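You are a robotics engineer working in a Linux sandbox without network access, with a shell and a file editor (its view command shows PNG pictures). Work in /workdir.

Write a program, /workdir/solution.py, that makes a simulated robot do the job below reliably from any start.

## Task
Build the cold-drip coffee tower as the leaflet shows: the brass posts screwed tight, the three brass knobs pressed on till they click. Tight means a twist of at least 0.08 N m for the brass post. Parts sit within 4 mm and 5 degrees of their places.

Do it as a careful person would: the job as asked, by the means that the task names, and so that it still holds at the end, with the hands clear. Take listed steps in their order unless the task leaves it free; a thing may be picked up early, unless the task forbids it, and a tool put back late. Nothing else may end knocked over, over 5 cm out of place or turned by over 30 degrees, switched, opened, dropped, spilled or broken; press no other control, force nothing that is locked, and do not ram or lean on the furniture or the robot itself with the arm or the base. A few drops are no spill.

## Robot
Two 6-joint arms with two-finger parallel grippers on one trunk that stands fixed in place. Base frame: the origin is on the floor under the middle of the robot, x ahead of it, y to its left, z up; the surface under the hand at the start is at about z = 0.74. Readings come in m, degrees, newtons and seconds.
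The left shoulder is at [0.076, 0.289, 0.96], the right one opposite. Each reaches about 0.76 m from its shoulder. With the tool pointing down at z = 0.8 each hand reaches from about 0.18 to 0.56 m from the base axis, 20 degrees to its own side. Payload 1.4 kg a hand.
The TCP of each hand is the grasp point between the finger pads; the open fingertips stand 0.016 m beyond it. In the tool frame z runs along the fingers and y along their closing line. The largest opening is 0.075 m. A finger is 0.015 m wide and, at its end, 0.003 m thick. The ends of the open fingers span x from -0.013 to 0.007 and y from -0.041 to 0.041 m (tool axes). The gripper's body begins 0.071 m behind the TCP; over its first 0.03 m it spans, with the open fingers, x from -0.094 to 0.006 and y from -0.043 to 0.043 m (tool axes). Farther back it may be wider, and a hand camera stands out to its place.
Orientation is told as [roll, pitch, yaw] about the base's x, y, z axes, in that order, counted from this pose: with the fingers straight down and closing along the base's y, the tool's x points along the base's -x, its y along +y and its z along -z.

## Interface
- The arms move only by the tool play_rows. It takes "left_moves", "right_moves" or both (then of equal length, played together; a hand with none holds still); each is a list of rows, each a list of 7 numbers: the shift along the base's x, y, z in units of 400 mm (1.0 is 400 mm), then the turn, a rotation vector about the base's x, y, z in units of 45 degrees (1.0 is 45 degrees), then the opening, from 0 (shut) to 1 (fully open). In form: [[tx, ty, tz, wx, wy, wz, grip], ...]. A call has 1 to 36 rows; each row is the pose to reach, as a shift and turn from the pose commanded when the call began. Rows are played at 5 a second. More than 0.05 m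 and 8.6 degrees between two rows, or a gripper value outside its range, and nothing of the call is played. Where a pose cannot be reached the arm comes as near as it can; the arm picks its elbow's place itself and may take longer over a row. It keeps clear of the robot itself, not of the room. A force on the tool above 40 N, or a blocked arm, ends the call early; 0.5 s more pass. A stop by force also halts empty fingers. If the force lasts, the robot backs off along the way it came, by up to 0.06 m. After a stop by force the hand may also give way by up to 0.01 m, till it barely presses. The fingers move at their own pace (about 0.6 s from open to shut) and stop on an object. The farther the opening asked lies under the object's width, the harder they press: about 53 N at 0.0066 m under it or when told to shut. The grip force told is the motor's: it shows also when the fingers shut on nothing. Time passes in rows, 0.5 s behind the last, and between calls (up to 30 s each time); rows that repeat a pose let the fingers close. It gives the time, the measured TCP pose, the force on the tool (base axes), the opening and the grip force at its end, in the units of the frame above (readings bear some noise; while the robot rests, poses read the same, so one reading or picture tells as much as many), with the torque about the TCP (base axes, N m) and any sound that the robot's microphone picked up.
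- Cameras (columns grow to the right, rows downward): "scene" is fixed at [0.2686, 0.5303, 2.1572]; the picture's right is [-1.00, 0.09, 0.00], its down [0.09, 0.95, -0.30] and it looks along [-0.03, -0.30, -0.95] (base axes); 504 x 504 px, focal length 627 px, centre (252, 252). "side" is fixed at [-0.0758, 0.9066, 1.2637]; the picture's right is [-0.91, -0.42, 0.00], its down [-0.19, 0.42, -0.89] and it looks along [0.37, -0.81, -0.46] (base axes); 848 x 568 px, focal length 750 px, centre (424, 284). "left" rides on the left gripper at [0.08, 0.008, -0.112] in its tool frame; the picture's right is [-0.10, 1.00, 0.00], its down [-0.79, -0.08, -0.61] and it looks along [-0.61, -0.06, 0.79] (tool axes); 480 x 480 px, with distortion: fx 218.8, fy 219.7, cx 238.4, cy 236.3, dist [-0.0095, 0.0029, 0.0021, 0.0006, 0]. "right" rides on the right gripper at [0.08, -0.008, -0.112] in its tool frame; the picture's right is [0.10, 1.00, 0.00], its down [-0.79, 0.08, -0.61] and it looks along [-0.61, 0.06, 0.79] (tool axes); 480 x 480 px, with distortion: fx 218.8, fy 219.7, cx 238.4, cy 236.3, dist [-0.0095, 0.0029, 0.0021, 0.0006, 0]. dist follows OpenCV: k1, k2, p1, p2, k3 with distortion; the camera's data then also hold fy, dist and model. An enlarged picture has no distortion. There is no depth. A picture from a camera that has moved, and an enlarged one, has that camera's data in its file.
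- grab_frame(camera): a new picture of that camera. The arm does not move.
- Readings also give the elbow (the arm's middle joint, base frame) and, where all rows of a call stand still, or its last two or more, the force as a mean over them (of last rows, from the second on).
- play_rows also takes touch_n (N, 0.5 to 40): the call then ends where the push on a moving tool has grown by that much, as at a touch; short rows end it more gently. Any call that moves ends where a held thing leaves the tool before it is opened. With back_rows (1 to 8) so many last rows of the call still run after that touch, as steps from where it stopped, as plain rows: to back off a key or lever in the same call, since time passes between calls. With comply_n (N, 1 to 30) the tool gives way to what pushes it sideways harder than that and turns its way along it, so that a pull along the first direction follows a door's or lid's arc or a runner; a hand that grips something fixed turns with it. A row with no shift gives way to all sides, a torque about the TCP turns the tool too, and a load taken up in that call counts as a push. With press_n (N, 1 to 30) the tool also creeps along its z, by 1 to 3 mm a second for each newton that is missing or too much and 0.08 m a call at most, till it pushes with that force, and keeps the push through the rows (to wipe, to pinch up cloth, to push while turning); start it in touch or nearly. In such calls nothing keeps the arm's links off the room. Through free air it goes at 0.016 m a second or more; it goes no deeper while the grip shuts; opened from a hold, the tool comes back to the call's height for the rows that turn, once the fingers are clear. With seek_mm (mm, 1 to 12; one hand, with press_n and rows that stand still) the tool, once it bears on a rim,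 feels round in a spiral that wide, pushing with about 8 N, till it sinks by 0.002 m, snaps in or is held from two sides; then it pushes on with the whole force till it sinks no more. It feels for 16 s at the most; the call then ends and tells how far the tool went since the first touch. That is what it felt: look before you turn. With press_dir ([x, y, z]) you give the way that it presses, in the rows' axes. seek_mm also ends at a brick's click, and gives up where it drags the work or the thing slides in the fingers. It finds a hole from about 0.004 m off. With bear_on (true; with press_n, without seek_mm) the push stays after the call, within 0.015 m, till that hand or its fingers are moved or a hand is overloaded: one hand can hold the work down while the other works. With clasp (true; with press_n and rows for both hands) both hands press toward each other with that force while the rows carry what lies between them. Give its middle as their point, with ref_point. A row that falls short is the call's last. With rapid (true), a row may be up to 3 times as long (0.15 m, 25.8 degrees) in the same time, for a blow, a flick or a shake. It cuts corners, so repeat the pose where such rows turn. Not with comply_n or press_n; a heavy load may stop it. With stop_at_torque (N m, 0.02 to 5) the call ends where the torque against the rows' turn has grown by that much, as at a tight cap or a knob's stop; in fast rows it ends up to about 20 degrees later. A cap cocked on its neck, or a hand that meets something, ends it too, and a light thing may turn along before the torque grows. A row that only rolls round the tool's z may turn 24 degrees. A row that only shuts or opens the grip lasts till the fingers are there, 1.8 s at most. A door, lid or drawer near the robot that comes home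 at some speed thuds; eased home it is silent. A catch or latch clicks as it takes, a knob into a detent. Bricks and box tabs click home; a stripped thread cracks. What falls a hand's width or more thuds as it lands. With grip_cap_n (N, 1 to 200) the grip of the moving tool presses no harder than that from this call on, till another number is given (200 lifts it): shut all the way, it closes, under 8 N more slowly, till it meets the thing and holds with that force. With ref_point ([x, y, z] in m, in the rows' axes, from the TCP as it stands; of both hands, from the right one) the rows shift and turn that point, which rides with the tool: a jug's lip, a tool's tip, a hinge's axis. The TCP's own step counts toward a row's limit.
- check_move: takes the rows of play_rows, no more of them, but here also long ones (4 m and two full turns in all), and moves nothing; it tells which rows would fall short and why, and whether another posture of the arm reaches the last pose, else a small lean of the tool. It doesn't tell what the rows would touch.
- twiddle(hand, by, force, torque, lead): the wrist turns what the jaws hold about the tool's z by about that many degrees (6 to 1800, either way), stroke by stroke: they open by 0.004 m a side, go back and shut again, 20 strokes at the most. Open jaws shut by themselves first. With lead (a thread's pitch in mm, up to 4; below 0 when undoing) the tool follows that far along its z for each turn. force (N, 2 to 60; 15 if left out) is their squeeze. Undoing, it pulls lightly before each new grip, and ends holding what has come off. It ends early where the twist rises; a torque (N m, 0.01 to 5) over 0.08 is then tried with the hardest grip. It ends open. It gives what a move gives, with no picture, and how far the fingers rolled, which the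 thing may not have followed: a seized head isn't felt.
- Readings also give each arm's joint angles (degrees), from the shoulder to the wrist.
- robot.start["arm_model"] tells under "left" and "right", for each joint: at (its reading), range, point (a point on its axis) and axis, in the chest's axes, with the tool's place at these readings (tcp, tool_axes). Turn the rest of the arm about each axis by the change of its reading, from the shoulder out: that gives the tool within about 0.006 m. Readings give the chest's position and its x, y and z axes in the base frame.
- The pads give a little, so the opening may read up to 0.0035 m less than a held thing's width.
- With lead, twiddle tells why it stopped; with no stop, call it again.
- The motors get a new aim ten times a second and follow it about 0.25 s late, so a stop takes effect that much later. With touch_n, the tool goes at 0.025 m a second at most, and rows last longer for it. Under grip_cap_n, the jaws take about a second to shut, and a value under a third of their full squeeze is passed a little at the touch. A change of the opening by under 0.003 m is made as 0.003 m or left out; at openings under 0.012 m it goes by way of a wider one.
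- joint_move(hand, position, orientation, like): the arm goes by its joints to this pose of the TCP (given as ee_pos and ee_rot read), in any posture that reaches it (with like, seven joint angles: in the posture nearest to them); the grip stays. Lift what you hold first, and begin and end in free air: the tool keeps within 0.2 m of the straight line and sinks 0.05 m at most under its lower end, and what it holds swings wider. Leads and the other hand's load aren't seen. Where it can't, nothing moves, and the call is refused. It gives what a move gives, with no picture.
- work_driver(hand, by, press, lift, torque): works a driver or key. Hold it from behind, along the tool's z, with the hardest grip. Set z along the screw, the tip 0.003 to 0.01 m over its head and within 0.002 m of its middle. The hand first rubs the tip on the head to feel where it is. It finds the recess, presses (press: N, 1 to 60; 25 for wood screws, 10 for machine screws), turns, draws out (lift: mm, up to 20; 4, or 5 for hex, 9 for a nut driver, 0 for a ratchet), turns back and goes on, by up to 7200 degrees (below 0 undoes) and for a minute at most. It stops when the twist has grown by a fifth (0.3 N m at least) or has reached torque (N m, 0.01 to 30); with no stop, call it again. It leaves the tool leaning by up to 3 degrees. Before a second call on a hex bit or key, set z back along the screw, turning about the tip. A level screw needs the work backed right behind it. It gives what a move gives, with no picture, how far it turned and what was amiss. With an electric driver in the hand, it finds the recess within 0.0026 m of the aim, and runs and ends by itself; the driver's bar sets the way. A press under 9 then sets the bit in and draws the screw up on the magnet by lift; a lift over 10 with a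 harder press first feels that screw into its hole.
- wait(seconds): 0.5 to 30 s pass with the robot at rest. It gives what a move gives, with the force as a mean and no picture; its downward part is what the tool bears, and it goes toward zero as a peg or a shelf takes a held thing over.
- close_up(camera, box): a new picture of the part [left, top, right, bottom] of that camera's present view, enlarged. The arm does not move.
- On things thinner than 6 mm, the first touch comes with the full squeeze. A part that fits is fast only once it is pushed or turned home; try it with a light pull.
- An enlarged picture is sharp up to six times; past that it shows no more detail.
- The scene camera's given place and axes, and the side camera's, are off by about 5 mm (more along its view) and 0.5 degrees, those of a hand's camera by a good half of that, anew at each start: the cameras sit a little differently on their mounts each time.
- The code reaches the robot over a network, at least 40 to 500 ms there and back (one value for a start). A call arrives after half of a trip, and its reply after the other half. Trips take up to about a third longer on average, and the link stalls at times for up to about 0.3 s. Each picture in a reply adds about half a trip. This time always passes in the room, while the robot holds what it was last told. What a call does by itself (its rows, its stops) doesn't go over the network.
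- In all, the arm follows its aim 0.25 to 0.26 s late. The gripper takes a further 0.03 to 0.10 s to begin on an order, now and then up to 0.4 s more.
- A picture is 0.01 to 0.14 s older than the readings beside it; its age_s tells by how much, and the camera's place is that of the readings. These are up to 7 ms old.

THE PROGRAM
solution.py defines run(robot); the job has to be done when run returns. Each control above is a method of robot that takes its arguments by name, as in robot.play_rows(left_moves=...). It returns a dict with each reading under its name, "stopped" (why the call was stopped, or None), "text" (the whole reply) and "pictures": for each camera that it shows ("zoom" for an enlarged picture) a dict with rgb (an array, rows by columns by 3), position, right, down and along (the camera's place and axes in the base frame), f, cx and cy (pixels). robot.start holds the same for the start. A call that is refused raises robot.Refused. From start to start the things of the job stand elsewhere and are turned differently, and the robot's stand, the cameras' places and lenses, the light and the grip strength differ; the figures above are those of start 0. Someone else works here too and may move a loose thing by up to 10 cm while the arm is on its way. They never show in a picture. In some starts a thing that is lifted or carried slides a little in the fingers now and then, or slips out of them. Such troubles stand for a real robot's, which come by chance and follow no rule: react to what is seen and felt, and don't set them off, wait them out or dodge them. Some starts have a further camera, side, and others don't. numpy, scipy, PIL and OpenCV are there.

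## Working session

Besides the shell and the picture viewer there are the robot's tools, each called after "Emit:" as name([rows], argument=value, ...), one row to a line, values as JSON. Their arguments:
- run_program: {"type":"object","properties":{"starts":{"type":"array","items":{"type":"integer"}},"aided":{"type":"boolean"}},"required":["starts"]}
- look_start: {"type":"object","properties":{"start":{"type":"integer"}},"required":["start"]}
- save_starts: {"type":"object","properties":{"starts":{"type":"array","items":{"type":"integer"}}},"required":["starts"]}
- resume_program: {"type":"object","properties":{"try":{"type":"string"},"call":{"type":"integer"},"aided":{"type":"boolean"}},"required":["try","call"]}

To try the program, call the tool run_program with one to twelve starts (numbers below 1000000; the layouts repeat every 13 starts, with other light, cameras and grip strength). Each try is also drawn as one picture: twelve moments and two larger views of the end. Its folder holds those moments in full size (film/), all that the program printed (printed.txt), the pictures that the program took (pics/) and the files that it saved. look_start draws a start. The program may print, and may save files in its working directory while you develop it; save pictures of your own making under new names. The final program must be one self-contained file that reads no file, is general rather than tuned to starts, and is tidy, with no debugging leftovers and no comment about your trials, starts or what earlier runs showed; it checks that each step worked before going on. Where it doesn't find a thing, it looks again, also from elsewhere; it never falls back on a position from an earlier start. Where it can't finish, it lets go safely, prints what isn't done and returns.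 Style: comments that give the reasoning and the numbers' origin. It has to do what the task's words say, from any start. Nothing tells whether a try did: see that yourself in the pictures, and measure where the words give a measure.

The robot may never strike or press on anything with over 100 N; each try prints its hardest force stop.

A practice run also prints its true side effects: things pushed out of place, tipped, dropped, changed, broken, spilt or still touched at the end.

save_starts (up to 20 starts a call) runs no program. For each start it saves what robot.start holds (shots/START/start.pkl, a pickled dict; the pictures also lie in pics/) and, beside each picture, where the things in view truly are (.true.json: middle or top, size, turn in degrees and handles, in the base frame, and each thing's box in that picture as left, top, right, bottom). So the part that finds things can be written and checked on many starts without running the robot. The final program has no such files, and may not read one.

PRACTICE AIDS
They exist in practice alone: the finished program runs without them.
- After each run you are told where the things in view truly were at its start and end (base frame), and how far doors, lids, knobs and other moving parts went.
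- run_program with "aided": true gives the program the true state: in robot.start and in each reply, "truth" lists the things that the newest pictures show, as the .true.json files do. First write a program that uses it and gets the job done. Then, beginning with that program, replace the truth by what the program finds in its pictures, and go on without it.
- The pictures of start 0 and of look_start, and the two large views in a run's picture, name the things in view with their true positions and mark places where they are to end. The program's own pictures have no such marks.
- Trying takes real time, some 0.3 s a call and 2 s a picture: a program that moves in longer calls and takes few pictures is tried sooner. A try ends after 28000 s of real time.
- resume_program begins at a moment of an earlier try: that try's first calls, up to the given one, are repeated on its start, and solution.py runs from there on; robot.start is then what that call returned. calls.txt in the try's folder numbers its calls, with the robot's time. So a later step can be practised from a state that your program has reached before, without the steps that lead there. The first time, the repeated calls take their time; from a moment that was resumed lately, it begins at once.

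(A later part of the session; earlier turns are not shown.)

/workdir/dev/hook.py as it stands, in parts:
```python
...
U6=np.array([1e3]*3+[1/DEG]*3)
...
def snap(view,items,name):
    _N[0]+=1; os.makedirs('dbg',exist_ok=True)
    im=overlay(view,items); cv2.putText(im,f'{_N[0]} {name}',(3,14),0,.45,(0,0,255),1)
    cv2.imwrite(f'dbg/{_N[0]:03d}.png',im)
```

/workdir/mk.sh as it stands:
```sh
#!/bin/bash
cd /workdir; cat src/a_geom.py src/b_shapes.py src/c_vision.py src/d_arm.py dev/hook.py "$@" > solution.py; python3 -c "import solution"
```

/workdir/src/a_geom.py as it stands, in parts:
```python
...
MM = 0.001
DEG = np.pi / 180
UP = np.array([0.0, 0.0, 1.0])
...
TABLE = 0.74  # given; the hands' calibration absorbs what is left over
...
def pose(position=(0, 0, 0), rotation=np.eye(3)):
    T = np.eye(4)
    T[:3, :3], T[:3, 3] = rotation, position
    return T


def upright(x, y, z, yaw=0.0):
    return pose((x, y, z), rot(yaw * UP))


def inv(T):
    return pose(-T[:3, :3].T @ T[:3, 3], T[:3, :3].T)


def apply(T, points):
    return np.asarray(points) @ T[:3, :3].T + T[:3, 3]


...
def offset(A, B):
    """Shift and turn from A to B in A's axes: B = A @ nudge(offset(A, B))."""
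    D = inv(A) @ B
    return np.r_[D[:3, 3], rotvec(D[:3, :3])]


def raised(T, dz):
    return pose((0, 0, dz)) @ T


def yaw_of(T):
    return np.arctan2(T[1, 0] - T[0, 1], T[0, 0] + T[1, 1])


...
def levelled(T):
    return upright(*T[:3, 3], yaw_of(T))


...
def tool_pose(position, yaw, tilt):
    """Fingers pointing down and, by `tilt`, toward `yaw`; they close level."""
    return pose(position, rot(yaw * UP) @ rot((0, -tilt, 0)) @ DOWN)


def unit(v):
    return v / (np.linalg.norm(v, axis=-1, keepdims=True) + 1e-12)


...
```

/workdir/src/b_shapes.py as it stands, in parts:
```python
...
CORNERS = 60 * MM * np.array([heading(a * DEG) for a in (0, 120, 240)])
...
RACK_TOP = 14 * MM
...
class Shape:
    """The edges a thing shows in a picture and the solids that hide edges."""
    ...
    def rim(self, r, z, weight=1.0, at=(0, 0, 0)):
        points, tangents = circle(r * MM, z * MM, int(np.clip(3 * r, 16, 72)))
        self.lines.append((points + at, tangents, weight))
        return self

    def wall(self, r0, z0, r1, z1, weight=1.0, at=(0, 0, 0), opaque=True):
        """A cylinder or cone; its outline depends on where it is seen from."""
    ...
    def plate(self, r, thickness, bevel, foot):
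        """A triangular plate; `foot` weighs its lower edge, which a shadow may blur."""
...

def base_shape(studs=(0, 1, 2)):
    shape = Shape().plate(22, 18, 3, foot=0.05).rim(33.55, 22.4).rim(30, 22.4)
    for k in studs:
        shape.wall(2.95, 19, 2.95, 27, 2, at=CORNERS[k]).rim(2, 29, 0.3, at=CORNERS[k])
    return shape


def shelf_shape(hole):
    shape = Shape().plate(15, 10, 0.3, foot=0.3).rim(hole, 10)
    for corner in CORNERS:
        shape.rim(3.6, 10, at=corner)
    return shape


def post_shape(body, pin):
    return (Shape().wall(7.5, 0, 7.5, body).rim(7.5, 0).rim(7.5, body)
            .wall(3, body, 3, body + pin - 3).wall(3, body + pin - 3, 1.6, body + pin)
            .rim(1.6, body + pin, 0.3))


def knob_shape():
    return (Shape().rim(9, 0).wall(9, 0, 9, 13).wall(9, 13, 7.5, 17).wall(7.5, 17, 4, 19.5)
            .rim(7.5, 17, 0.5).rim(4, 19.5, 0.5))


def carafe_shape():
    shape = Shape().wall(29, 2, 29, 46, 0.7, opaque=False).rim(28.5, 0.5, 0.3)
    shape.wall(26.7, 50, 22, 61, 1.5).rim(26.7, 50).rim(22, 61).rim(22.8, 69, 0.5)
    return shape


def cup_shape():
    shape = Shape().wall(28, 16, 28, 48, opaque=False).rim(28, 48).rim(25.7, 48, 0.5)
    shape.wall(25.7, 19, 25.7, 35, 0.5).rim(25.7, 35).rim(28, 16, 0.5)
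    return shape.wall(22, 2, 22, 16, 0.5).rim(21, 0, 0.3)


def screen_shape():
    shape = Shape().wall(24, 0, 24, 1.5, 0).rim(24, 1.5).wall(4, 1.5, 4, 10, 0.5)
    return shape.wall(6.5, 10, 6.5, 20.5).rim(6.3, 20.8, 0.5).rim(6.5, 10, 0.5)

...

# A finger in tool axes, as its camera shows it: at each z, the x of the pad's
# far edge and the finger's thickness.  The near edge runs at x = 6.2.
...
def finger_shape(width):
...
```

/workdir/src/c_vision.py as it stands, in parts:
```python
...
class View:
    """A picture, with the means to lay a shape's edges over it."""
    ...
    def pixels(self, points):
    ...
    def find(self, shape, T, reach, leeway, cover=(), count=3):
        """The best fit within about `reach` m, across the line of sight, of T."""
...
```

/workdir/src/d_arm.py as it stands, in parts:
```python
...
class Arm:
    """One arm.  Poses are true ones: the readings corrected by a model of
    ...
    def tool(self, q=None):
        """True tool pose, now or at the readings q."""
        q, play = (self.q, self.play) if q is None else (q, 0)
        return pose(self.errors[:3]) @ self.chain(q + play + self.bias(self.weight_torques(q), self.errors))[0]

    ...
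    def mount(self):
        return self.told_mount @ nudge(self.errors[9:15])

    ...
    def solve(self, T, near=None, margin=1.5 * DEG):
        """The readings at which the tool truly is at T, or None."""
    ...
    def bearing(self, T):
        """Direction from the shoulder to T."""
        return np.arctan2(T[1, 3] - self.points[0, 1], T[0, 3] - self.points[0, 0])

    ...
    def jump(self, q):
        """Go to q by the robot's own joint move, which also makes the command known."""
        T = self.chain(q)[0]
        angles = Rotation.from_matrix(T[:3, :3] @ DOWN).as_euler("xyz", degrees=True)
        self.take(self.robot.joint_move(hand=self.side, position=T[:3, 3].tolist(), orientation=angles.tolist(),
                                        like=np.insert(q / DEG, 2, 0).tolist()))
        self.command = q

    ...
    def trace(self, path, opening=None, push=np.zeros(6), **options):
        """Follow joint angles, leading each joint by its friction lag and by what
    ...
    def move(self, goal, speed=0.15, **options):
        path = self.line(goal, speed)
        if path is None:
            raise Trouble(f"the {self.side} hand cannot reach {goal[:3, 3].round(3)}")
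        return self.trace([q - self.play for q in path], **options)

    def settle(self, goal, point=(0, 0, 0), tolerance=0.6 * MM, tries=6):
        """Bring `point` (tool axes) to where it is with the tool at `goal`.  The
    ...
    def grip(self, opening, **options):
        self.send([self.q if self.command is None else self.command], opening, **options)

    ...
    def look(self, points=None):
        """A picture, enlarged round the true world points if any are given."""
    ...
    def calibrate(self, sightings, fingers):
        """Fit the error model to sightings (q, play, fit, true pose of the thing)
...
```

```bash
cd /workdir && cat dev/hook.py dev/exp2.py dev/lib.py dev/mont.py
```

```text
# ---- development hooks (not part of the final program)
import pickle, time, os, functools
np.set_printoptions(precision=2,suppress=True,linewidth=220)
U6=np.array([1e3]*3+[1/DEG]*3)
_N=[0]
def overlay(view,items,k=1):
    im=cv2.resize(view.rgb[:,:,::-1],None,fx=k,fy=k,interpolation=cv2.INTER_CUBIC) if k!=1 else view.rgb[:,:,::-1].copy()
    for (shape,T,cover),col in zip(items,[(0,255,0),(255,0,255),(255,255,0),(0,0,255)]*9):
        P,W,u,n=view.edges(shape,T,cover)
        for p in u: cv2.circle(im,tuple(np.rint(((p+.5)*k-.5)*4).astype(int).tolist()),2,col,-1,cv2.LINE_AA,2)
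    return im
def snap(view,items,name):
    _N[0]+=1; os.makedirs('dbg',exist_ok=True)
    im=overlay(view,items); cv2.putText(im,f'{_N[0]} {name}',(3,14),0,.45,(0,0,255),1)
    cv2.imwrite(f'dbg/{_N[0]:03d}.png',im)
NAMES={'tower base':'base','glass carafe':'carafe','grounds cup':'cup','drip screen':'screen','blue water tank':'tank','tank lid':'lid','brass knob':'knob'}
def truths(reply):
    out=[]
    for t in reply['truth']:
        n=NAMES.get(t['name'],t['name']); T=upright(*t['centre'][:2],t['foot_top_z'][0],(t['yaw']+90)*DEG)
        if n=='base' or 'shelf' in n: T=T@pose((-.015,0,0))
        out.append((n,T))
    return out
def ball(T,r,z=0): return apply(T,z*UP+r*np.vstack([np.eye(3),-np.eye(3)]))
def calib(arm,B,plan=((0,15,.27),(-50,5,.24),(50,5,.24),(25,32,.22),(-25,32,.30),(0,0,.2),(-65,20,.22),(65,20,.22))):
    sight=[];fingers=None
    for dy,tilt,dist in plan:
        for extra in (0,10,20):
            R=tool_pose((0,0,0),arm.bearing(B)+dy*DEG,(tilt+extra)*DEG)@arm.mount
            for d in np.arange(dist,.4,.02):
                T=pose(B[:3,3]-R[:3,:3]@unit(np.array([0,-.42,1]))*d,R[:3,:3])@inv(arm.mount)
                if T[2,3]>.905 and (T@arm.mount)[2,3]>.93: break
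            q=arm.solve(T,margin=3*DEG)
            if q is not None and q[2]>15*DEG: break
        else: continue
        arm.trace(np.linspace(arm.q,q,4)[1:])
        if fingers is None:
            v=arm.look(apply(arm.tool(),[(0,-.06,.02),(0,.06,-.03)])); v.cover=[]
            sh=finger_shape(arm.width); sh.solids=[]
            fingers=v.find(sh,inv(arm.mount),.008,np.array([3*MM]*3+[.2*DEG]*3))
            print('fingers',fingers.score,offset(inv(arm.mount),fingers.T)*U6); snap(v,[(sh,fingers.T,())],'fingers')
        n=len(sight); v=arm.look(ball(B,.13 if n<2 else .095,.015))
        lee=np.array([.015]*3+[3*DEG]*3)*(1 if n<3 else .3)
        f=v.find(SHAPES['base'],inv(v.pose)@B,.05 if n<3 else .015,lee)
        e=offset(B,v.pose@f.T)*U6
        if f.score>.5: sight.append((arm.q,arm.play,f,B)); res=arm.calibrate(sight,fingers)
        print(arm.side,'cal',round(f.score,2),e,res)
    print(arm.errors[:3]*1e3,arm.errors[3:9]/DEG,arm.errors[9:15]*U6,arm.errors[15:])
def park(arm):
    sg=1 if arm.side=='left' else -1
    q=arm.solve(tool_pose((.2,sg*.55,.96),sg*55*DEG,0))
    arm.jump(q) if arm.command is None else arm.trace(np.linspace(arm.q,q,4)[1:])
def locate(arm,name,T,reach=.012,r=.05,z=.01,shape=None,cover=()):
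    v=arm.look(ball(T,r,z)); sh=shape or SHAPES[name]
    f=v.find(sh,inv(v.pose)@T,reach,np.array([reach,reach,2*MM,.25*DEG,.25*DEG,3*DEG if name=='base' or 'shelf' in name else 1e-4]))
    snap(v,[(sh,f.T,())],name); W=v.pose@f.T
    print('locate',name,round(f.score,2),offset(T,W)*U6); return W,v,f
def run(robot):
    L,R=Arm(robot,'left'),Arm(robot,'right'); th=truths(robot.start); B=dict(th)['base']
    park(L);park(R)
    data=[]
    for arm in (L,R):
        calib(arm,B)
        rng=np.random.default_rng(0)
        for k in range(5):
            G=tool_pose(B[:3,3]+[-.07,.05*(1 if arm is L else -1),.17]+rng.uniform(-.015,.015,3),arm.bearing(B),15*DEG)
            arm.move(G); e0=offset(G,arm.tool())*U6; t0=arm.reply['time']
            e=arm.settle(G); print('settle',e0,'->',offset(G,arm.tool())*U6,round(arm.reply['time']-t0,1))
        for n,T in th:
            if (arm is L)!=('post' in n or 'shelf' in n) or n=='base': continue
            if 'post' in n and sum(d[0]==n for d in data)>=1: continue
            for dy,h in ((-30,.06),(30,.10)):
                for tilt in range(0,45,5):
                    z=max(T[2,3]+h+(.09 if 'post' in n else .03),.90 if arm is L else .86)
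                    G=tool_pose((*T[:2,3],z),arm.bearing(T)+dy*DEG,tilt*DEG)@pose((.02,0,-.01)); q=arm.solve(G,margin=3*DEG)
                    if q is not None and q[2]>15*DEG: break
                else: continue
                arm.trace(np.linspace(arm.q,q,4)[1:])
                W,v,f=locate(arm,n,T,r=.095 if 'shelf' in n else .075 if 'post' in n else .025 if n=='knob' else .055,z=.05 if 'post' in n else .01 if n in('knob','screen','lid') else .03)
                data.append((n,T,v.rgb,v.focal,v.centre,v.pose,f.T,arm.width,arm.mount))
        arm.move(raised(arm.tool(),.03)); park(arm)
    pickle.dump(data,open('parts.pkl','wb'))
import glob as _g
for _f in sorted(_g.glob('/workdir/src/[a-d]_*.py'))+['/workdir/dev/hook.py']: exec(compile(open(_f).read(),_f,'exec'))
NAMES={'tower base':'base','glass carafe':'carafe','grounds cup':'cup','drip screen':'screen','blue water tank':'tank','tank lid':'lid','brass knob':'knob'}
def tpose(t):
    n=NAMES.get(t['name'],t['name']); T=upright(*t['centre'][:2],t['foot_top_z'][0],(t['yaw']+90)*DEG)
    if n=='base' or 'shelf' in n: T=T@pose((-.015,0,0))
    return n,T
def mkview(rgb,focal,centre):
    return View(dict(rgb=rgb,f=focal[0],fy=focal[1],cx=centre[0]+.5,cy=centre[1]+.5,right=[1,0,0],down=[0,1,0],along=[0,0,1],position=[0,0,0]))
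def fit_dims(make,par,items,rounds=4,spans=(1.2,.8,.5),free=None):
    """items: [view,T,leeway,prior]; par in mm"""
    names=free or list(par)
    for rd in range(rounds):
        A=np.eye(len(names))/2.**2; g=np.zeros(len(names)); S=make(**par); qs=[]
        for it in items:
            v,T,lee,prior=it[:4]
            f=v.refine(S,T,lee,spans=spans,prior=prior); it[1]=T=f.T; qs.append(f.score)
            P,W,u,n=v.edges(S,T); eye=inv(T)[:3,3]; P0=S.edges(eye)[0]
            idx=np.linalg.norm(P[:,None]-P0[None],axis=2).argmin(1)
            sc=v.focal[0]*MM/apply(T,P)[:,2]; sp=np.maximum(spans[0]*sc,1.5); r,st=v.nearest_edges(u,n,sp)
            w=W*st**2/(4*((.15*sc)**2+.16))/(1+(2*r/sp)**2)**2
            Jp=np.stack([((v.pixels(apply(T@nudge(e*1e-5),P))-u)*n).sum(1)/1e-5 for e in np.eye(6)],1); cols=[]
            for k in names:
                P1=make(**dict(par,**{k:par[k]+1e-4})).edges(eye)[0]
                cols.append(((v.pixels(apply(T,P1[idx]))-u)*n).sum(1)/1e-4 if len(P1)==len(P0) else 0*r)
            Js=np.stack(cols,1); Pi=np.diag(1/np.array(lee)**2)
            Hi=np.linalg.inv(Jp.T@(Jp*w[:,None])+Pi); C=Js.T@(Jp*w[:,None])
            A+=Js.T@(Js*w[:,None])-C@Hi@C.T; g+=Js.T@(w*r)-C@Hi@(Jp.T@(w*r)-Pi@offset(prior,T))
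        for k,x in zip(names,np.linalg.solve(A,g)): par[k]+=float(x)
    print({k:round(par[k],2) for k in names},'q',round(np.mean(qs),3),'sd',np.sqrt(np.diag(np.linalg.inv(A))))
    return par
import sys,cv2,numpy as np
# mont.py cols size files...
cols,size=int(sys.argv[1]),int(sys.argv[2]); ims=[]
for f in sys.argv[3:]:
    im=cv2.imread(f); s=size/max(im.shape[:2]); im=cv2.resize(im,None,fx=s,fy=s,interpolation=cv2.INTER_AREA if s<1 else cv2.INTER_CUBIC)[:size,:size]
    ims.append(np.pad(im,((0,size-im.shape[0]),(0,size-im.shape[1]),(0,0))))
ims+=[ims[0]*0]*(-len(ims)%cols)
cv2.imwrite('/workdir/pics/a.png',np.vstack([np.hstack(ims[i:i+cols]) for i in range(0,len(ims),cols)]))
```

View /workdir/start0/pics/000_side.png

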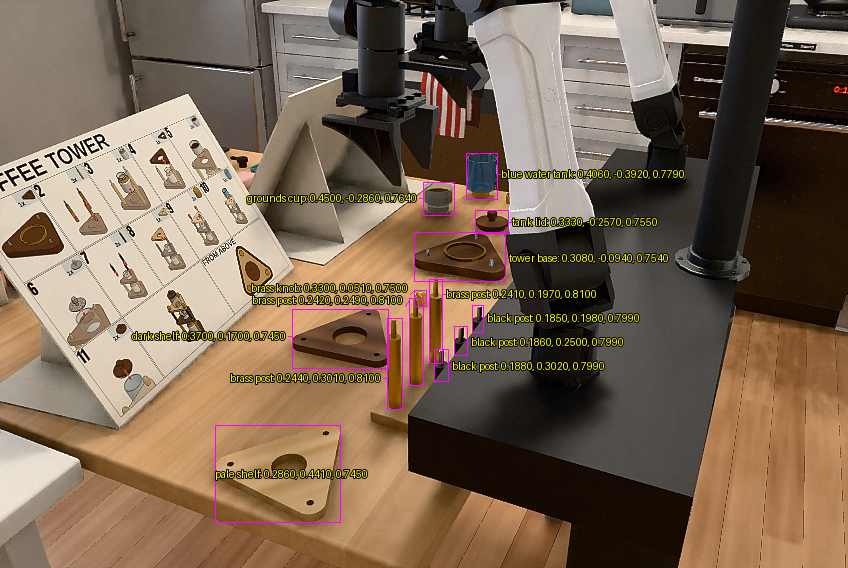

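```bash
cd /workdir && python3 dev/mont.py 4 400 $(for i in 0 1 2 3 4 5 6 7 8 9 10 11 12; do ls shots/$i/pics/*scene.png; done) && ls shots/0 shots/0/pics
```

```text
shots/0:
pics
start.pkl

shots/0/pics:
000_left.json
000_left.png
000_left.true.json
000_right.json
000_right.png
000_right.true.json
000_scene.json
000_scene.png
000_scene.true.json
000_side.json
000_side.png
000_side.true.json
```

View /workdir/pics/a.png

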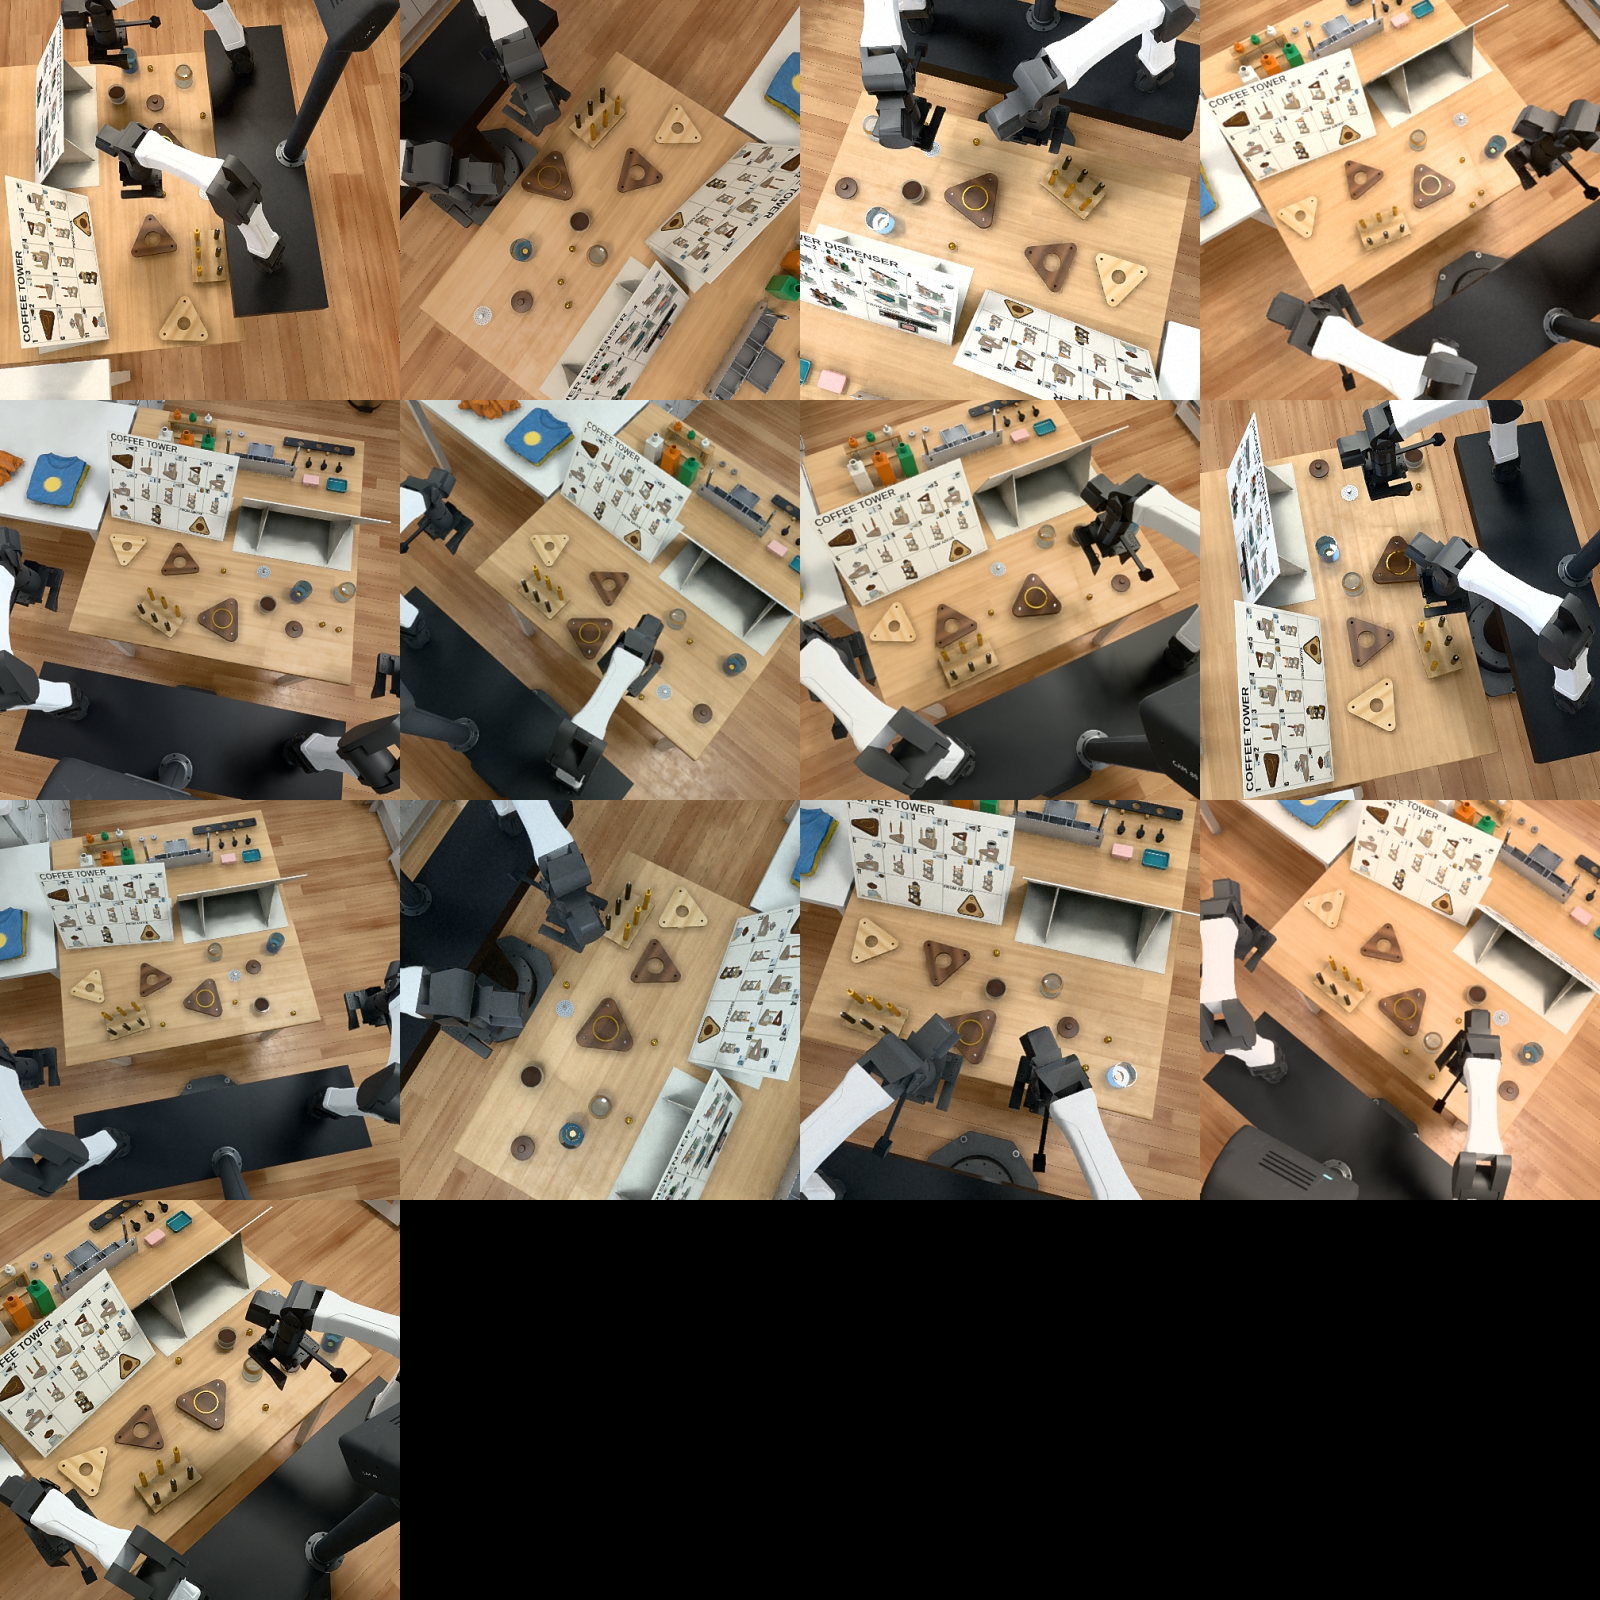

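```bash
cd /workdir && head -c 1500 runs/007_start6/calls.txt; echo; tail -n 5 runs/007_start6/calls.txt; cat runs/007_start6/printed.txt | tail -n 75; python3 - <<'E'
import json
t=json.load(open('shots/1/pics/000_scene.true.json'))
print(type(t)); 
for x in (t if isinstance(t,list) else t.get('things',t)): print(x)
E
```

```text
1 1.2 s joint_move
2 3.0 s joint_move
3 7.1 s play_rows
4 7.2 s close_up
5 7.6 s close_up
6 9.9 s play_rows
7 10.2 s close_up
8 14.2 s play_rows
9 14.3 s close_up
10 16.6 s play_rows
11 16.8 s close_up
12 19.6 s play_rows
13 19.8 s close_up
14 22.1 s play_rows
15 22.2 s close_up
16 25.1 s play_rows
17 25.3 s close_up
18 29.9 s play_rows
19 30.1 s close_up
20 33.0 s play_rows
21 33.8 s play_rows
22 34.7 s play_rows
23 35.6 s play_rows
24 36.5 s play_rows
25 37.4 s play_rows
26 38.3 s play_rows
27 39.4 s play_rows
28 40.2 s play_rows
29 41.1 s play_rows
30 42.1 s play_rows
31 43.0 s play_rows
32 43.9 s play_rows
33 44.8 s play_rows
34 45.7 s play_rows
35 46.6 s play_rows
36 47.5 s play_rows
37 48.4 s play_rows
38 49.3 s play_rows
39 50.2 s play_rows
40 51.1 s play_rows
41 52.0 s play_rows
42 53.1 s play_rows
43 54.0 s play_rows
44 54.9 s play_rows
45 55.8 s play_rows
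46 56.8 s play_rows
47 59.4 s play_rows
48 59.5 s close_up
49 62.3 s play_rows
50 62.5 s close_up
51 65.2 s play_rows
52 65.3 s close_up
53 68.0 s play_rows
54 68.2 s close_up
55 70.3 s play_rows
56 70.5 s close_up
57 73.2 s play_rows
58 73.4 s close_up
59 76.7 s play_rows
60 76.9 s close_up
61 79.7 s play_rows
62 79.9 s close_up
63 81.1 s play_rows
64 83.6 s play_rows
65 86.9 s play_rows
66 87.1 s close_up
67 87.5 s close_up
68 90.2 s play_rows
69 90.3 s close_up
70 94.3 s play_rows
71 94.4 s close_up
72 96.6 s play_rows
73 97.0 s close_up
74 99.8 s play_rows
75 99.9 s close_up
76 102.1 s play_rows
77 102.3 s clos
122 167.2 s close_up
123 169.9 s play_rows
124 170.1 s close_up
125 171.4 s play_rows
126 174.5 s play_rows
fingers 0.7458746811260066 [-0.96 -2.59  0.32  0.01  0.03 -0.02]
left cal 0.76 [  1.3  -10.77  -8.81  -2.52  -1.03   2.03] [0.09]
left cal 0.77 [ 1.85  0.83 -1.08  0.34 -0.05 -0.15] [1.63 1.4 ]
left cal 0.79 [ 2.44 -0.2  -0.24  0.01 -0.37 -0.15] [2.69 1.01 1.14]
left cal 0.79 [ 0.64  0.59  2.14  0.09 -0.18 -0.03] [2.82 1.18 0.93 0.81]
left cal 0.78 [ 0.44 -0.45 -1.47 -0.21  0.13  0.13] [2.85 1.46 1.12 1.76 1.3 ]
left cal 0.77 [ 0.27  0.13 -0.26  0.05 -0.12  0.09] [2.88 1.38 1.21 1.76 1.31 0.83]
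left cal 0.78 [ 0.4   0.56 -0.29  0.3  -0.08 -0.04] [2.95 0.95 1.06 2.05 1.52 0.85 1.29]
left cal 0.77 [ 0.21  0.11  0.39  0.04 -0.21 -0.11] [2.97 1.02 1.06 1.99 1.52 0.89 1.32 1.12]
[-3.64 -0.81 -1.48] [ 0.13 -0.97  0.19 -1.17  0.5  -1.89] [ 2.44 -1.22 -1.12 -0.19 -0.07  0.02] [-0.21 -0.1 ]
settle [ 0.31 -1.57  0.79 -0.08  0.06  0.39] -> [ 0.15 -0.15  1.92  0.14  0.19 -0.14] 5.3
settle [0.43 1.42 0.39 0.02 0.14 0.09] -> [ 2.23  0.59  0.84 -0.06  0.25  0.16] 5.4
settle [ 2.1  -1.74  1.52  0.05  0.07  0.38] -> [ 0.54 -0.34  0.37 -0.01  0.26  0.07] 4.5
settle [ 1.26 -1.01  0.14  0.07  0.16  0.21] -> [ 0.15 -0.09  0.05 -0.2  -0.09  0.19] 0.9
settle [ 2.06  2.02  0.62 -0.17  0.25 -0.19] -> [ 0.44  0.13  1.09 -0.02  0.18 -0.1 ] 3.7
locate black post 0.74 [ 0.27  1.57 -2.07  0.1  -0.03 -0.  ]
locate black post 0.72 [-0.34  2.17 -2.36  0.19  0.01 -0.  ]
locate dark shelf 0.57 [-0.35  1.49 -2.52  0.09 -0.   -0.54]
locate dark shelf 0.6 [-0.81  2.14 -2.01  0.05  0.08 -0.39]
locate pale shelf 0.74 [ 1.77  1.02 -2.75  0.21 -0.17 -0.32]
locate pale shelf 0.76 [ 2.07  1.58 -2.82  0.14 -0.25 -0.16]
locate brass post 0.68 [ 0.7   1.72 -1.81  0.15 -0.09 -0.  ]
locate brass post 0.6 [-1.04  2.71 -1.69  0.26  0.04 -0.  ]
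fingers 0.8052875419466016 [ 0.93 -2.53 -2.13 -0.05 -0.03  0.05]
right cal 0.81 [ 5.95 -3.02 -3.72 -1.08 -0.87  2.51] [0.07]
right cal 0.79 [ 0.39 -0.81 -1.38 -0.09  0.05  0.14] [0.76 0.68]
right cal 0.8 [ 0.48 -1.79 -0.26 -0.23 -0.02  0.18] [1.84 0.56 1.34]
right cal 0.79 [ 0.48  0.45 -0.06  0.21 -0.22 -0.15] [1.65 0.69 1.8  0.85]
right cal 0.77 [-0.76 -0.61  1.44 -0.34  0.16 -0.06] [1.87 0.78 2.06 1.09 1.73]
right cal 0.75 [ 0.45 -0.65  0.02 -0.41  0.02  0.21] [2.06 0.62 1.88 1.33 1.8  1.94]
right cal 0.79 [-0.68 -0.55  1.31 -0.25  0.02  0.03] [2.16 0.94 2.12 1.27 1.52 1.95 2.17]
right cal 0.81 [-0.5  -0.91 -0.12 -0.24  0.17  0.07] [2.31 0.88 1.61 1.6  1.77 1.87 2.4  1.48]
[0.63 3.46 1.53] [-0.13 -0.84  0.65 -0.42  1.51  2.2 ] [ 2.55 -0.58  2.08 -0.05 -0.03 -0.07] [-0.19 -0.03]
settle [ 0.35 -1.57  0.69  0.21 -0.17  0.21] -> [ 0.56 -0.19  0.64  0.05  0.22  0.02] 1.8
settle [ 0.65  0.12 -0.93 -0.1  -0.01  0.35] -> [ 0.24  0.55 -0.05 -0.03 -0.02 -0.13] 1.8
settle [ 1.55  0.41 -0.88  0.11  0.21 -0.13] -> [ 0.61  0.33  0.76  0.11  0.3  -0.1 ] 1.8
settle [ 1.78  0.67 -0.72  0.04  0.14 -0.11] -> [ 0.69  0.11  0.25 -0.02 -0.07  0.04] 3.8
settle [-0.51  0.39 -0.42 -0.08 -0.12 -0.14] -> [-0.51  0.39 -0.42 -0.08 -0.12 -0.14] 0.0
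locate carafe 0.45 [-2.22 -0.83  2.56 -0.03 -0.1   0.  ]
locate carafe 0.46 [-0.61 -1.32 -0.4   0.02  0.   -0.  ]
locate cup 0.53 [ 0.02  2.65 -0.67  0.05  0.23 -0.  ]
locate cup 0.59 [ 0.01  2.34 -1.24 -0.12  0.09 -0.  ]
locate screen 0.68 [ 3.33  2.31 -3.54 -0.08 -0.01 -0.  ]
locate screen 0.68 [-0.42  1.45 -2.63 -0.    0.02  0.  ]
locate tank 0.49 [-2.57  2.5  -0.91 -0.04  0.23 -0.  ]
locate tank 0.59 [-3.11  1.82 -0.93 -0.29  0.4  -0.  ]
locate lid 0.57 [-2.76  0.92 -0.1   0.01  0.02 -0.  ]
locate lid 0.59 [-2.    0.82 -1.7  -0.03  0.08  0.  ]
locate knob 0.54 [ 2.18 -0.06 -0.03  0.    0.01 -0.  ]
locate knob 0.52 [ 1.67  2.43 -0.05 -0.    0.    0.  ]
locate knob 0.48 [-1.24  1.98 -0.52  0.    0.01 -0.  ]
locate knob 0.57 [-1.2   1.94 -0.2  -0.    0.   -0.  ]
<class 'dict'>
{'name': 'tower base', 'centre': [0.403, 0.066, 0.754], 'size': [0.148, 0.134, 0.029], 'yaw': 22.0, 'tilt': 0, 'foot_top_z': [0.74, 0.769], 'box': [153, 190, 218, 253]}
{'name': 'black post', 'centre': [0.394, 0.329, 0.799], 'size': [0.015, 0.015, 0.09], 'yaw': -96.0, 'tilt': 0, 'foot_top_z': [0.754, 0.844], 'box': [252, 108, 259, 130]}
{'name': 'black post', 'centre': [0.389, 0.277, 0.799], 'size': [0.015, 0.015, 0.09], 'yaw': -96.0, 'tilt': 0, 'foot_top_z': [0.754, 0.844], 'box': [236, 125, 244, 146]}
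{'name': 'black post', 'centre': [0.384, 0.225, 0.799], 'size': [0.015, 0.015, 0.09], 'yaw': -96.0, 'tilt': 0, 'foot_top_z': [0.754, 0.844], 'box': [220, 142, 229, 162]}
{'name': 'dark shelf', 'centre': [0.614, 0.216, 0.745], 'size': [0.134, 0.12, 0.01], 'yaw': -69.0, 'tilt': 0, 'foot_top_z': [0.74, 0.75], 'box': [274, 186, 331, 243]}
{'name': 'pale shelf', 'centre': [0.636, 0.39, 0.745], 'size': [0.134, 0.12, 0.01], 'yaw': -84.0, 'tilt': 0, 'foot_top_z': [0.74, 0.75], 'box': [321, 131, 380, 182]}
{'name': 'glass carafe', 'centre': [0.646, -0.049, 0.774], 'size': [0.058, 0.058, 0.069], 'yaw': 85.0, 'tilt': 0, 'foot_top_z': [0.74, 0.809], 'box': [235, 308, 262, 337]}
{'name': 'grounds cup', 'centre': [0.553, -0.002, 0.764], 'size': [0.056, 0.056, 0.048], 'yaw': -71.0, 'tilt': 0, 'foot_top_z': [0.74, 0.788], 'box': [213, 265, 240, 293]}
{'name': 'drip screen', 'centre': [0.486, -0.355, 0.75], 'size': [0.048, 0.048, 0.021], 'yaw': 105.0, 'tilt': 0, 'foot_top_z': [0.74, 0.761], 'box': [93, 386, 115, 409]}
{'name': 'blue water tank', 'centre': [0.478, -0.152, 0.779], 'size': [0.058, 0.058, 0.078], 'yaw': -49.0, 'tilt': 0, 'foot_top_z': [0.74, 0.818], 'box': [138, 300, 171, 330]}
{'name': 'tank lid', 'centre': [0.551, -0.264, 0.755], 'size': [0.058, 0.058, 0.03], 'yaw': 121.0, 'tilt': 0, 'foot_top_z': [0.74, 0.77], 'box': [140, 366, 167, 394]}
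{'name': 'brass post', 'centre': [0.45, 0.323, 0.81], 'size': [0.015, 0.015, 0.112], 'yaw': -96.0, 'tilt': 0, 'foot_top_z': [0.754, 0.866], 'box': [270, 119, 278, 145]}
{'name': 'brass knob', 'centre': [0.658, -0.201, 0.75], 'size': [0.018, 0.018, 0.02], 'yaw': 4.0, 'tilt': 0, 'foot_top_z': [0.74, 0.76], 'box': [207, 380, 216, 390]}
{'name': 'brass post', 'centre': [0.445, 0.272, 0.81], 'size': [0.015, 0.015, 0.112], 'yaw': -96.0, 'tilt': 0, 'foot_top_z': [0.754, 0.866], 'box': [255, 137, 263, 161]}
{'name': 'brass knob', 'centre': [0.577, -0.073, 0.75], 'size': [0.018, 0.018, 0.02], 'yaw': 61.0, 'tilt': 0, 'foot_top_z': [0.74, 0.76], 'box': [213, 309, 221, 318]}
{'name': 'brass post', 'centre': [0.44, 0.22, 0.81], 'size': [0.015, 0.015, 0.112], 'yaw': -96.0, 'tilt': 0, 'foot_top_z': [0.754, 0.866], 'box': [240, 155, 247, 177]}
```

```bash
cd /workdir && rm dev/sideitems.pkl && python3 - <<'E'
import re
s=open('src/b_shapes.py').read()
a=s.index('def base_shape'); b=s.index('# A finger in tool axes')
new='''def base_shape(studs=(0, 1, 2)):
    shape = Shape().plate(22, 18, 2.2, foot=0.05).rim(33.55, 22.9).rim(30, 22.9)
    for k in studs:
        shape.wall(2.95, 19, 2.95, 27, 2, at=CORNERS[k]).rim(1.9, 29, 0.3, at=CORNERS[k])
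    return shape


def shelf_shape(hole):
    shape = Shape().plate(15, 10, 0.1, foot=0.3).rim(hole, 10)
    for corner in CORNERS:
        shape.rim(3.55, 10, at=corner)
    return shape


def post_shape(body, pin):
    return (Shape().wall(7.5, 0, 7.5, body).rim(7.5, 0).rim(7.5, body)
            .wall(3, body, 3, body + pin - 2).wall(3, body + pin - 2, 1.8, body + pin)
            .rim(1.8, body + pin, 0.3))


def knob_shape():
    return (Shape().rim(9, 0).wall(9, 0, 9, 13.6).wall(9, 13.6, 7.6, 17.2).wall(7.6, 17.2, 4, 19.6)
            .rim(7.6, 17.2, 0.5).rim(4, 19.6, 0.5))


def carafe_shape():
    shape = Shape().wall(29, 2, 29, 46, 0.7, opaque=False).rim(28.5, 0.5, 0.3)
    return shape.wall(26.8, 50.3, 22.5, 63.3, 1.5).rim(26.8, 50.3).rim(22.5, 63.3).rim(22.9, 69, 0.5)


def cup_shape():
    shape = Shape().wall(28, 18, 28, 48, opaque=False).rim(28, 48).rim(26, 48, 0.5)
    shape.wall(25.6, 20, 25.6, 36, 0.5).rim(25.6, 36).rim(28, 18, 0.5)
    return shape.wall(22, 2, 22, 18, 0.5).rim(21, 0, 0.3)


def screen_shape():
    shape = Shape().wall(24, 0, 24, 2, 0).rim(24, 2).wall(4, 2, 4, 11, 0.5)
    return shape.wall(6.5, 11, 6.5, 20.5).rim(6.3, 20.9, 0.5).rim(6.5, 11, 0.5)


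def tank_shape():
    shape = Shape().wall(29, 18, 29, 78, opaque=False).rim(29, 78).rim(27, 78, 0.5)
    return shape.rim(29, 18, 0.5).wall(17.2, 3, 17.2, 18, 0.5).rim(17.2, 3, 0.3)


def lid_shape():
    shape = Shape().wall(29, 7, 29, 11.6).rim(29, 7, 0.5).rim(28.7, 11.9).wall(24, 0, 26, 7, 0.3)
    return shape.rim(24, 0, 0.2).wall(6, 12, 6, 20, 0).wall(9, 20, 9, 29.3, 0.5).rim(8.7, 29.7, 0.5)


SHAPES = {"base": base_shape(), "brass post": post_shape(90, 22), "black post": post_shape(72, 18),
          "dark shelf": shelf_shape(23), "pale shelf": shelf_shape(18), "knob": knob_shape(),
          "carafe": carafe_shape(), "cup": cup_shape(), "screen": screen_shape(),
          "tank": tank_shape(), "lid": lid_shape()}

'''
open('src/b_shapes.py','w').write(s[:a]+new+s[b:])
E
cat > dev/common.py <<'E'

# ---- experiment helpers
NAMES={'tower base':'base','glass carafe':'carafe','grounds cup':'cup','drip screen':'screen','blue water tank':'tank','tank lid':'lid','brass knob':'knob'}
def truths(reply):
    out=[]
    for t in reply.get('truth',[]):
        n=NAMES.get(t['name'],t['name']); T=upright(*t['centre'][:2],t['foot_top_z'][0],(t['yaw']+90)*DEG)
        if n=='base' or 'shelf' in n: T=T@pose((-.015,0,0))
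        out.append((n,T))
    return out
def ball(T,r,z=0): return apply(T,z*UP+r*np.vstack([np.eye(3),-np.eye(3)]))
class Proxy:
    def __init__(s,robot,n=0): s.r=robot; s.n=n; s.start=robot.start; s.Refused=robot.Refused; s.last=None
    def __getattr__(s,k):
        f=getattr(s.r,k)
        def g(**kw):
            s.n+=1; s.last=f(**kw); return s.last
        return g
def save(robot,arms,name,**extra):
    st={a.side:{k:v for k,v in a.__dict__.items() if k not in('robot','reply','lens')} for a in arms}
    pickle.dump((robot.n,st,extra,robot.first),open(name+'.pkl','wb')); print('checkpoint',name,'call',robot.n)
def begin(robot,path=None):
    if path is None:
        p=Proxy(robot); p.first=robot.start; return p,Arm(p,'left'),Arm(p,'right'),{}
    n,st,extra,first=pickle.load(open(path,'rb')); p=Proxy(robot,n); p.first=p.start=first
    arms=[Arm(p,s) for s in('left','right')]
    for a in arms: a.__dict__.update(st[a.side])
    return p,*arms,extra
def calib(arm,B,plan=((0,15,.27),(-50,5,.24),(50,5,.24),(25,32,.22),(-25,32,.30),(0,0,.2),(-65,20,.22),(65,20,.22))):
    sight=[];fingers=None;res=None
    for dy,tilt,dist in plan:
        for extra in (0,10,20):
            R=tool_pose((0,0,0),arm.bearing(B)+dy*DEG,(tilt+extra)*DEG)@arm.mount
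            for d in np.arange(dist,.4,.02):
                T=pose(B[:3,3]-R[:3,:3]@unit(np.array([0,-.42,1]))*d,R[:3,:3])@inv(arm.mount)
                if T[2,3]>.905 and (T@arm.mount)[2,3]>.93: break
            q=arm.solve(T,margin=3*DEG)
            if q is not None and q[2]>15*DEG: break
        else: continue
        arm.trace(np.linspace(arm.q,q,4)[1:])
        if fingers is None:
            v=arm.look(apply(arm.tool(),[(0,-.06,.02),(0,.06,-.03)])); v.cover=[]
            sh=finger_shape(arm.width); sh.solids=[]
            fingers=v.find(sh,inv(arm.mount),.008,np.array([3*MM]*3+[.2*DEG]*3))
            snap(v,[(sh,fingers.T,())],'fingers')
        n=len(sight); v=arm.look(ball(B,.13 if n<2 else .095,.015))
        lee=np.array([.015]*3+[3*DEG]*3)*(1 if n<3 else .3)
        f=v.find(SHAPES['base'],inv(v.pose)@B,.05 if n<3 else .015,lee,count=5)
        if f.score>.5: sight.append((arm.q,arm.play,f,B)); res=arm.calibrate(sight,fingers)
    print(arm.side,res,arm.errors[:3]*1e3,arm.errors[3:9]/DEG,arm.errors[9:15]*U6,arm.errors[15:])
def park(arm):
    sg=1 if arm.side=='left' else -1
    q=arm.solve(tool_pose((.2,sg*.55,.96),sg*55*DEG,0))
    arm.jump(q) if arm.command is None else arm.trace(np.linspace(arm.q,q,4)[1:])
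def locate(arm,name,T,reach=.012,r=.05,z=.01,shape=None,cover=()):
    v=arm.look(ball(T,r,z)); sh=shape or SHAPES[name]
    cover=[(s,inv(v.pose)@W) for s,W in cover]
    f=v.find(sh,inv(v.pose)@T,reach,np.array([reach,reach,2*MM,.25*DEG,.25*DEG,3*DEG if name=='base' or 'shelf' in name else 1e-4]),cover)
    snap(v,[(sh,f.T,cover)],name); W=v.pose@f.T
    print('locate',name,round(f.score,2),offset(T,W)*U6); return W
def inhand(arm,name,H,r=.06,z=.04):
    T=arm.tool()@H; v=arm.look(ball(T,r,z)); sh=SHAPES[name]
    f=v.find(sh,inv(arm.mount)@H,.004,np.array([2*MM,2*MM,2*MM,2*DEG,2*DEG,2*DEG if 'shelf' in name else 1e-4]))
    snap(v,[(sh,f.T,())],'held '+name); H2=arm.mount@f.T
    print('inhand',name,round(f.score,2),offset(H,H2)*U6); return H2
def goto(arm,T):
    q=arm.solve(T); assert q is not None, 'unreachable'
    arm.trace(np.linspace(arm.q,q,4)[1:])
def side(robot,p,name,half=45,cam='side'):
    v=View(robot.first['pictures'][cam]); u=v.pixels(apply(inv(v.told),np.array(p)))
    r=robot.close_up(camera=cam,box=[int(x) for x in np.r_[u-half,u+half]]); snap(View(r['pictures']['zoom']),[],name); return r
def tr(reply,name,p):
    c=[t for t in reply.get('truth',[]) if NAMES.get(t['name'],t['name'])==name]
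    if not c: return None
    t=min(c,key=lambda t:np.linalg.norm(np.array(t['centre'][:2])-p[:2])); return (t['centre'],t['yaw'],t['tilt'])
def status(arm,tag=''):
    r=arm.reply; print(tag,'p',arm.tool()[:3,3]*1e3,'F',arm.force,'M',arm.moment,'w %.1f g %.0f'%(arm.width*1e3,arm.squeeze),r['stopped'] or '',r.get('sound') or r.get('sounds') or '')
E
cat > dev/exp3.py <<'E'
def run(robot):
    robot,L,R,_=begin(robot); th=truths(robot.start); B=dict(th)['base']
    park(L);park(R); calib(L,B)
    posts=sorted([T for n,T in th if n=='brass post'],key=lambda T:T[1,3]); P=posts[0]
    yaw=L.bearing(P)
    goto(L,tool_pose(P[:3,3]+[-.01,0,.16],yaw,0)); P=levelled(locate(L,'brass post',P,r=.075,z=.05)); P[2,3]=TABLE+RACK_TOP
    G=tool_pose(P[:3,3]+[0,0,.066],yaw,0)@pose((.002,0,0))
    L.move(raised(G,.075),opening=.03); L.settle(raised(G,.075))
    P=levelled(locate(L,'brass post',P,reach=.005,r=.075,z=.05)); P[2,3]=TABLE+RACK_TOP
    G=tool_pose(P[:3,3]+[0,0,.066],yaw,0)@pose((.002,0,0))
    L.move(G,.06); L.settle(G); status(L,'at post')
    L.grip(0); status(L,'gripped'); H=inv(L.tool())@P
    H=inhand(L,'brass post',H)
    G=L.tool()
    for dz in (3,6,10,15,25,40):
        L.move(raised(G,dz*MM),.03); status(L,f'lift {dz}')
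        r=side(robot,P[:3,3]+[0,0,.03],f'lift {dz}'); print(tr(r,'brass post',P[:3,3]))
    L.move(raised(G,.125)); H=inhand(L,'brass post',H)
    side(robot,P[:3,3]+[0,0,.03],'rack')
    studs=apply(B,CORNERS); k=int(np.argmin(np.linalg.norm(studs[:,:2]-L.points[0,:2],axis=1)))
    S=upright(*studs[k][:2],TABLE+.029); y=L.bearing(S)+20*DEG
    def tool_for(S,y): return upright(*S[:3,3],y-yaw+yaw_of(P))@inv(H)
    goto(L,tool_for(raised(S,.10),y)); L.move(tool_for(raised(S,.008),y)); L.settle(tool_for(raised(S,.008),y))
    H=inhand(L,'brass post',H)
    B2=locate(L,'base',B,reach=.005,r=.09,cover=[(SHAPES['brass post'],L.tool()@H)])
    S=upright(*apply(B2,CORNERS[k]+.029*UP))
    print('settle',L.settle(tool_for(raised(S,.004),y),point=H[:3,3]))
    r=side(robot,S[:3,3],'over stud',30); print(tr(r,'brass post',S[:3,3]),studs[k])
    save(robot,(L,R),'over',H=H,S=S,B=B,G=tool_for(S,y),k=k)
    for dz in (0,-2,-4,-6,-9,-12):
        L.move(tool_for(raised(S,dz*MM),y),.02); status(L,f'down {dz}'); print('   post bottom-S',(apply(L.tool(),H[:3,3])-S[:3,3])*1e3)
    r=side(robot,S[:3,3],'on stud',30); print(tr(r,'brass post',S[:3,3]),tr(r,'base',S[:3,3]))
    print(L.reply['text'])
E
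./mk.sh dev/common.py dev/exp3.py
```

```text
(no output)
```

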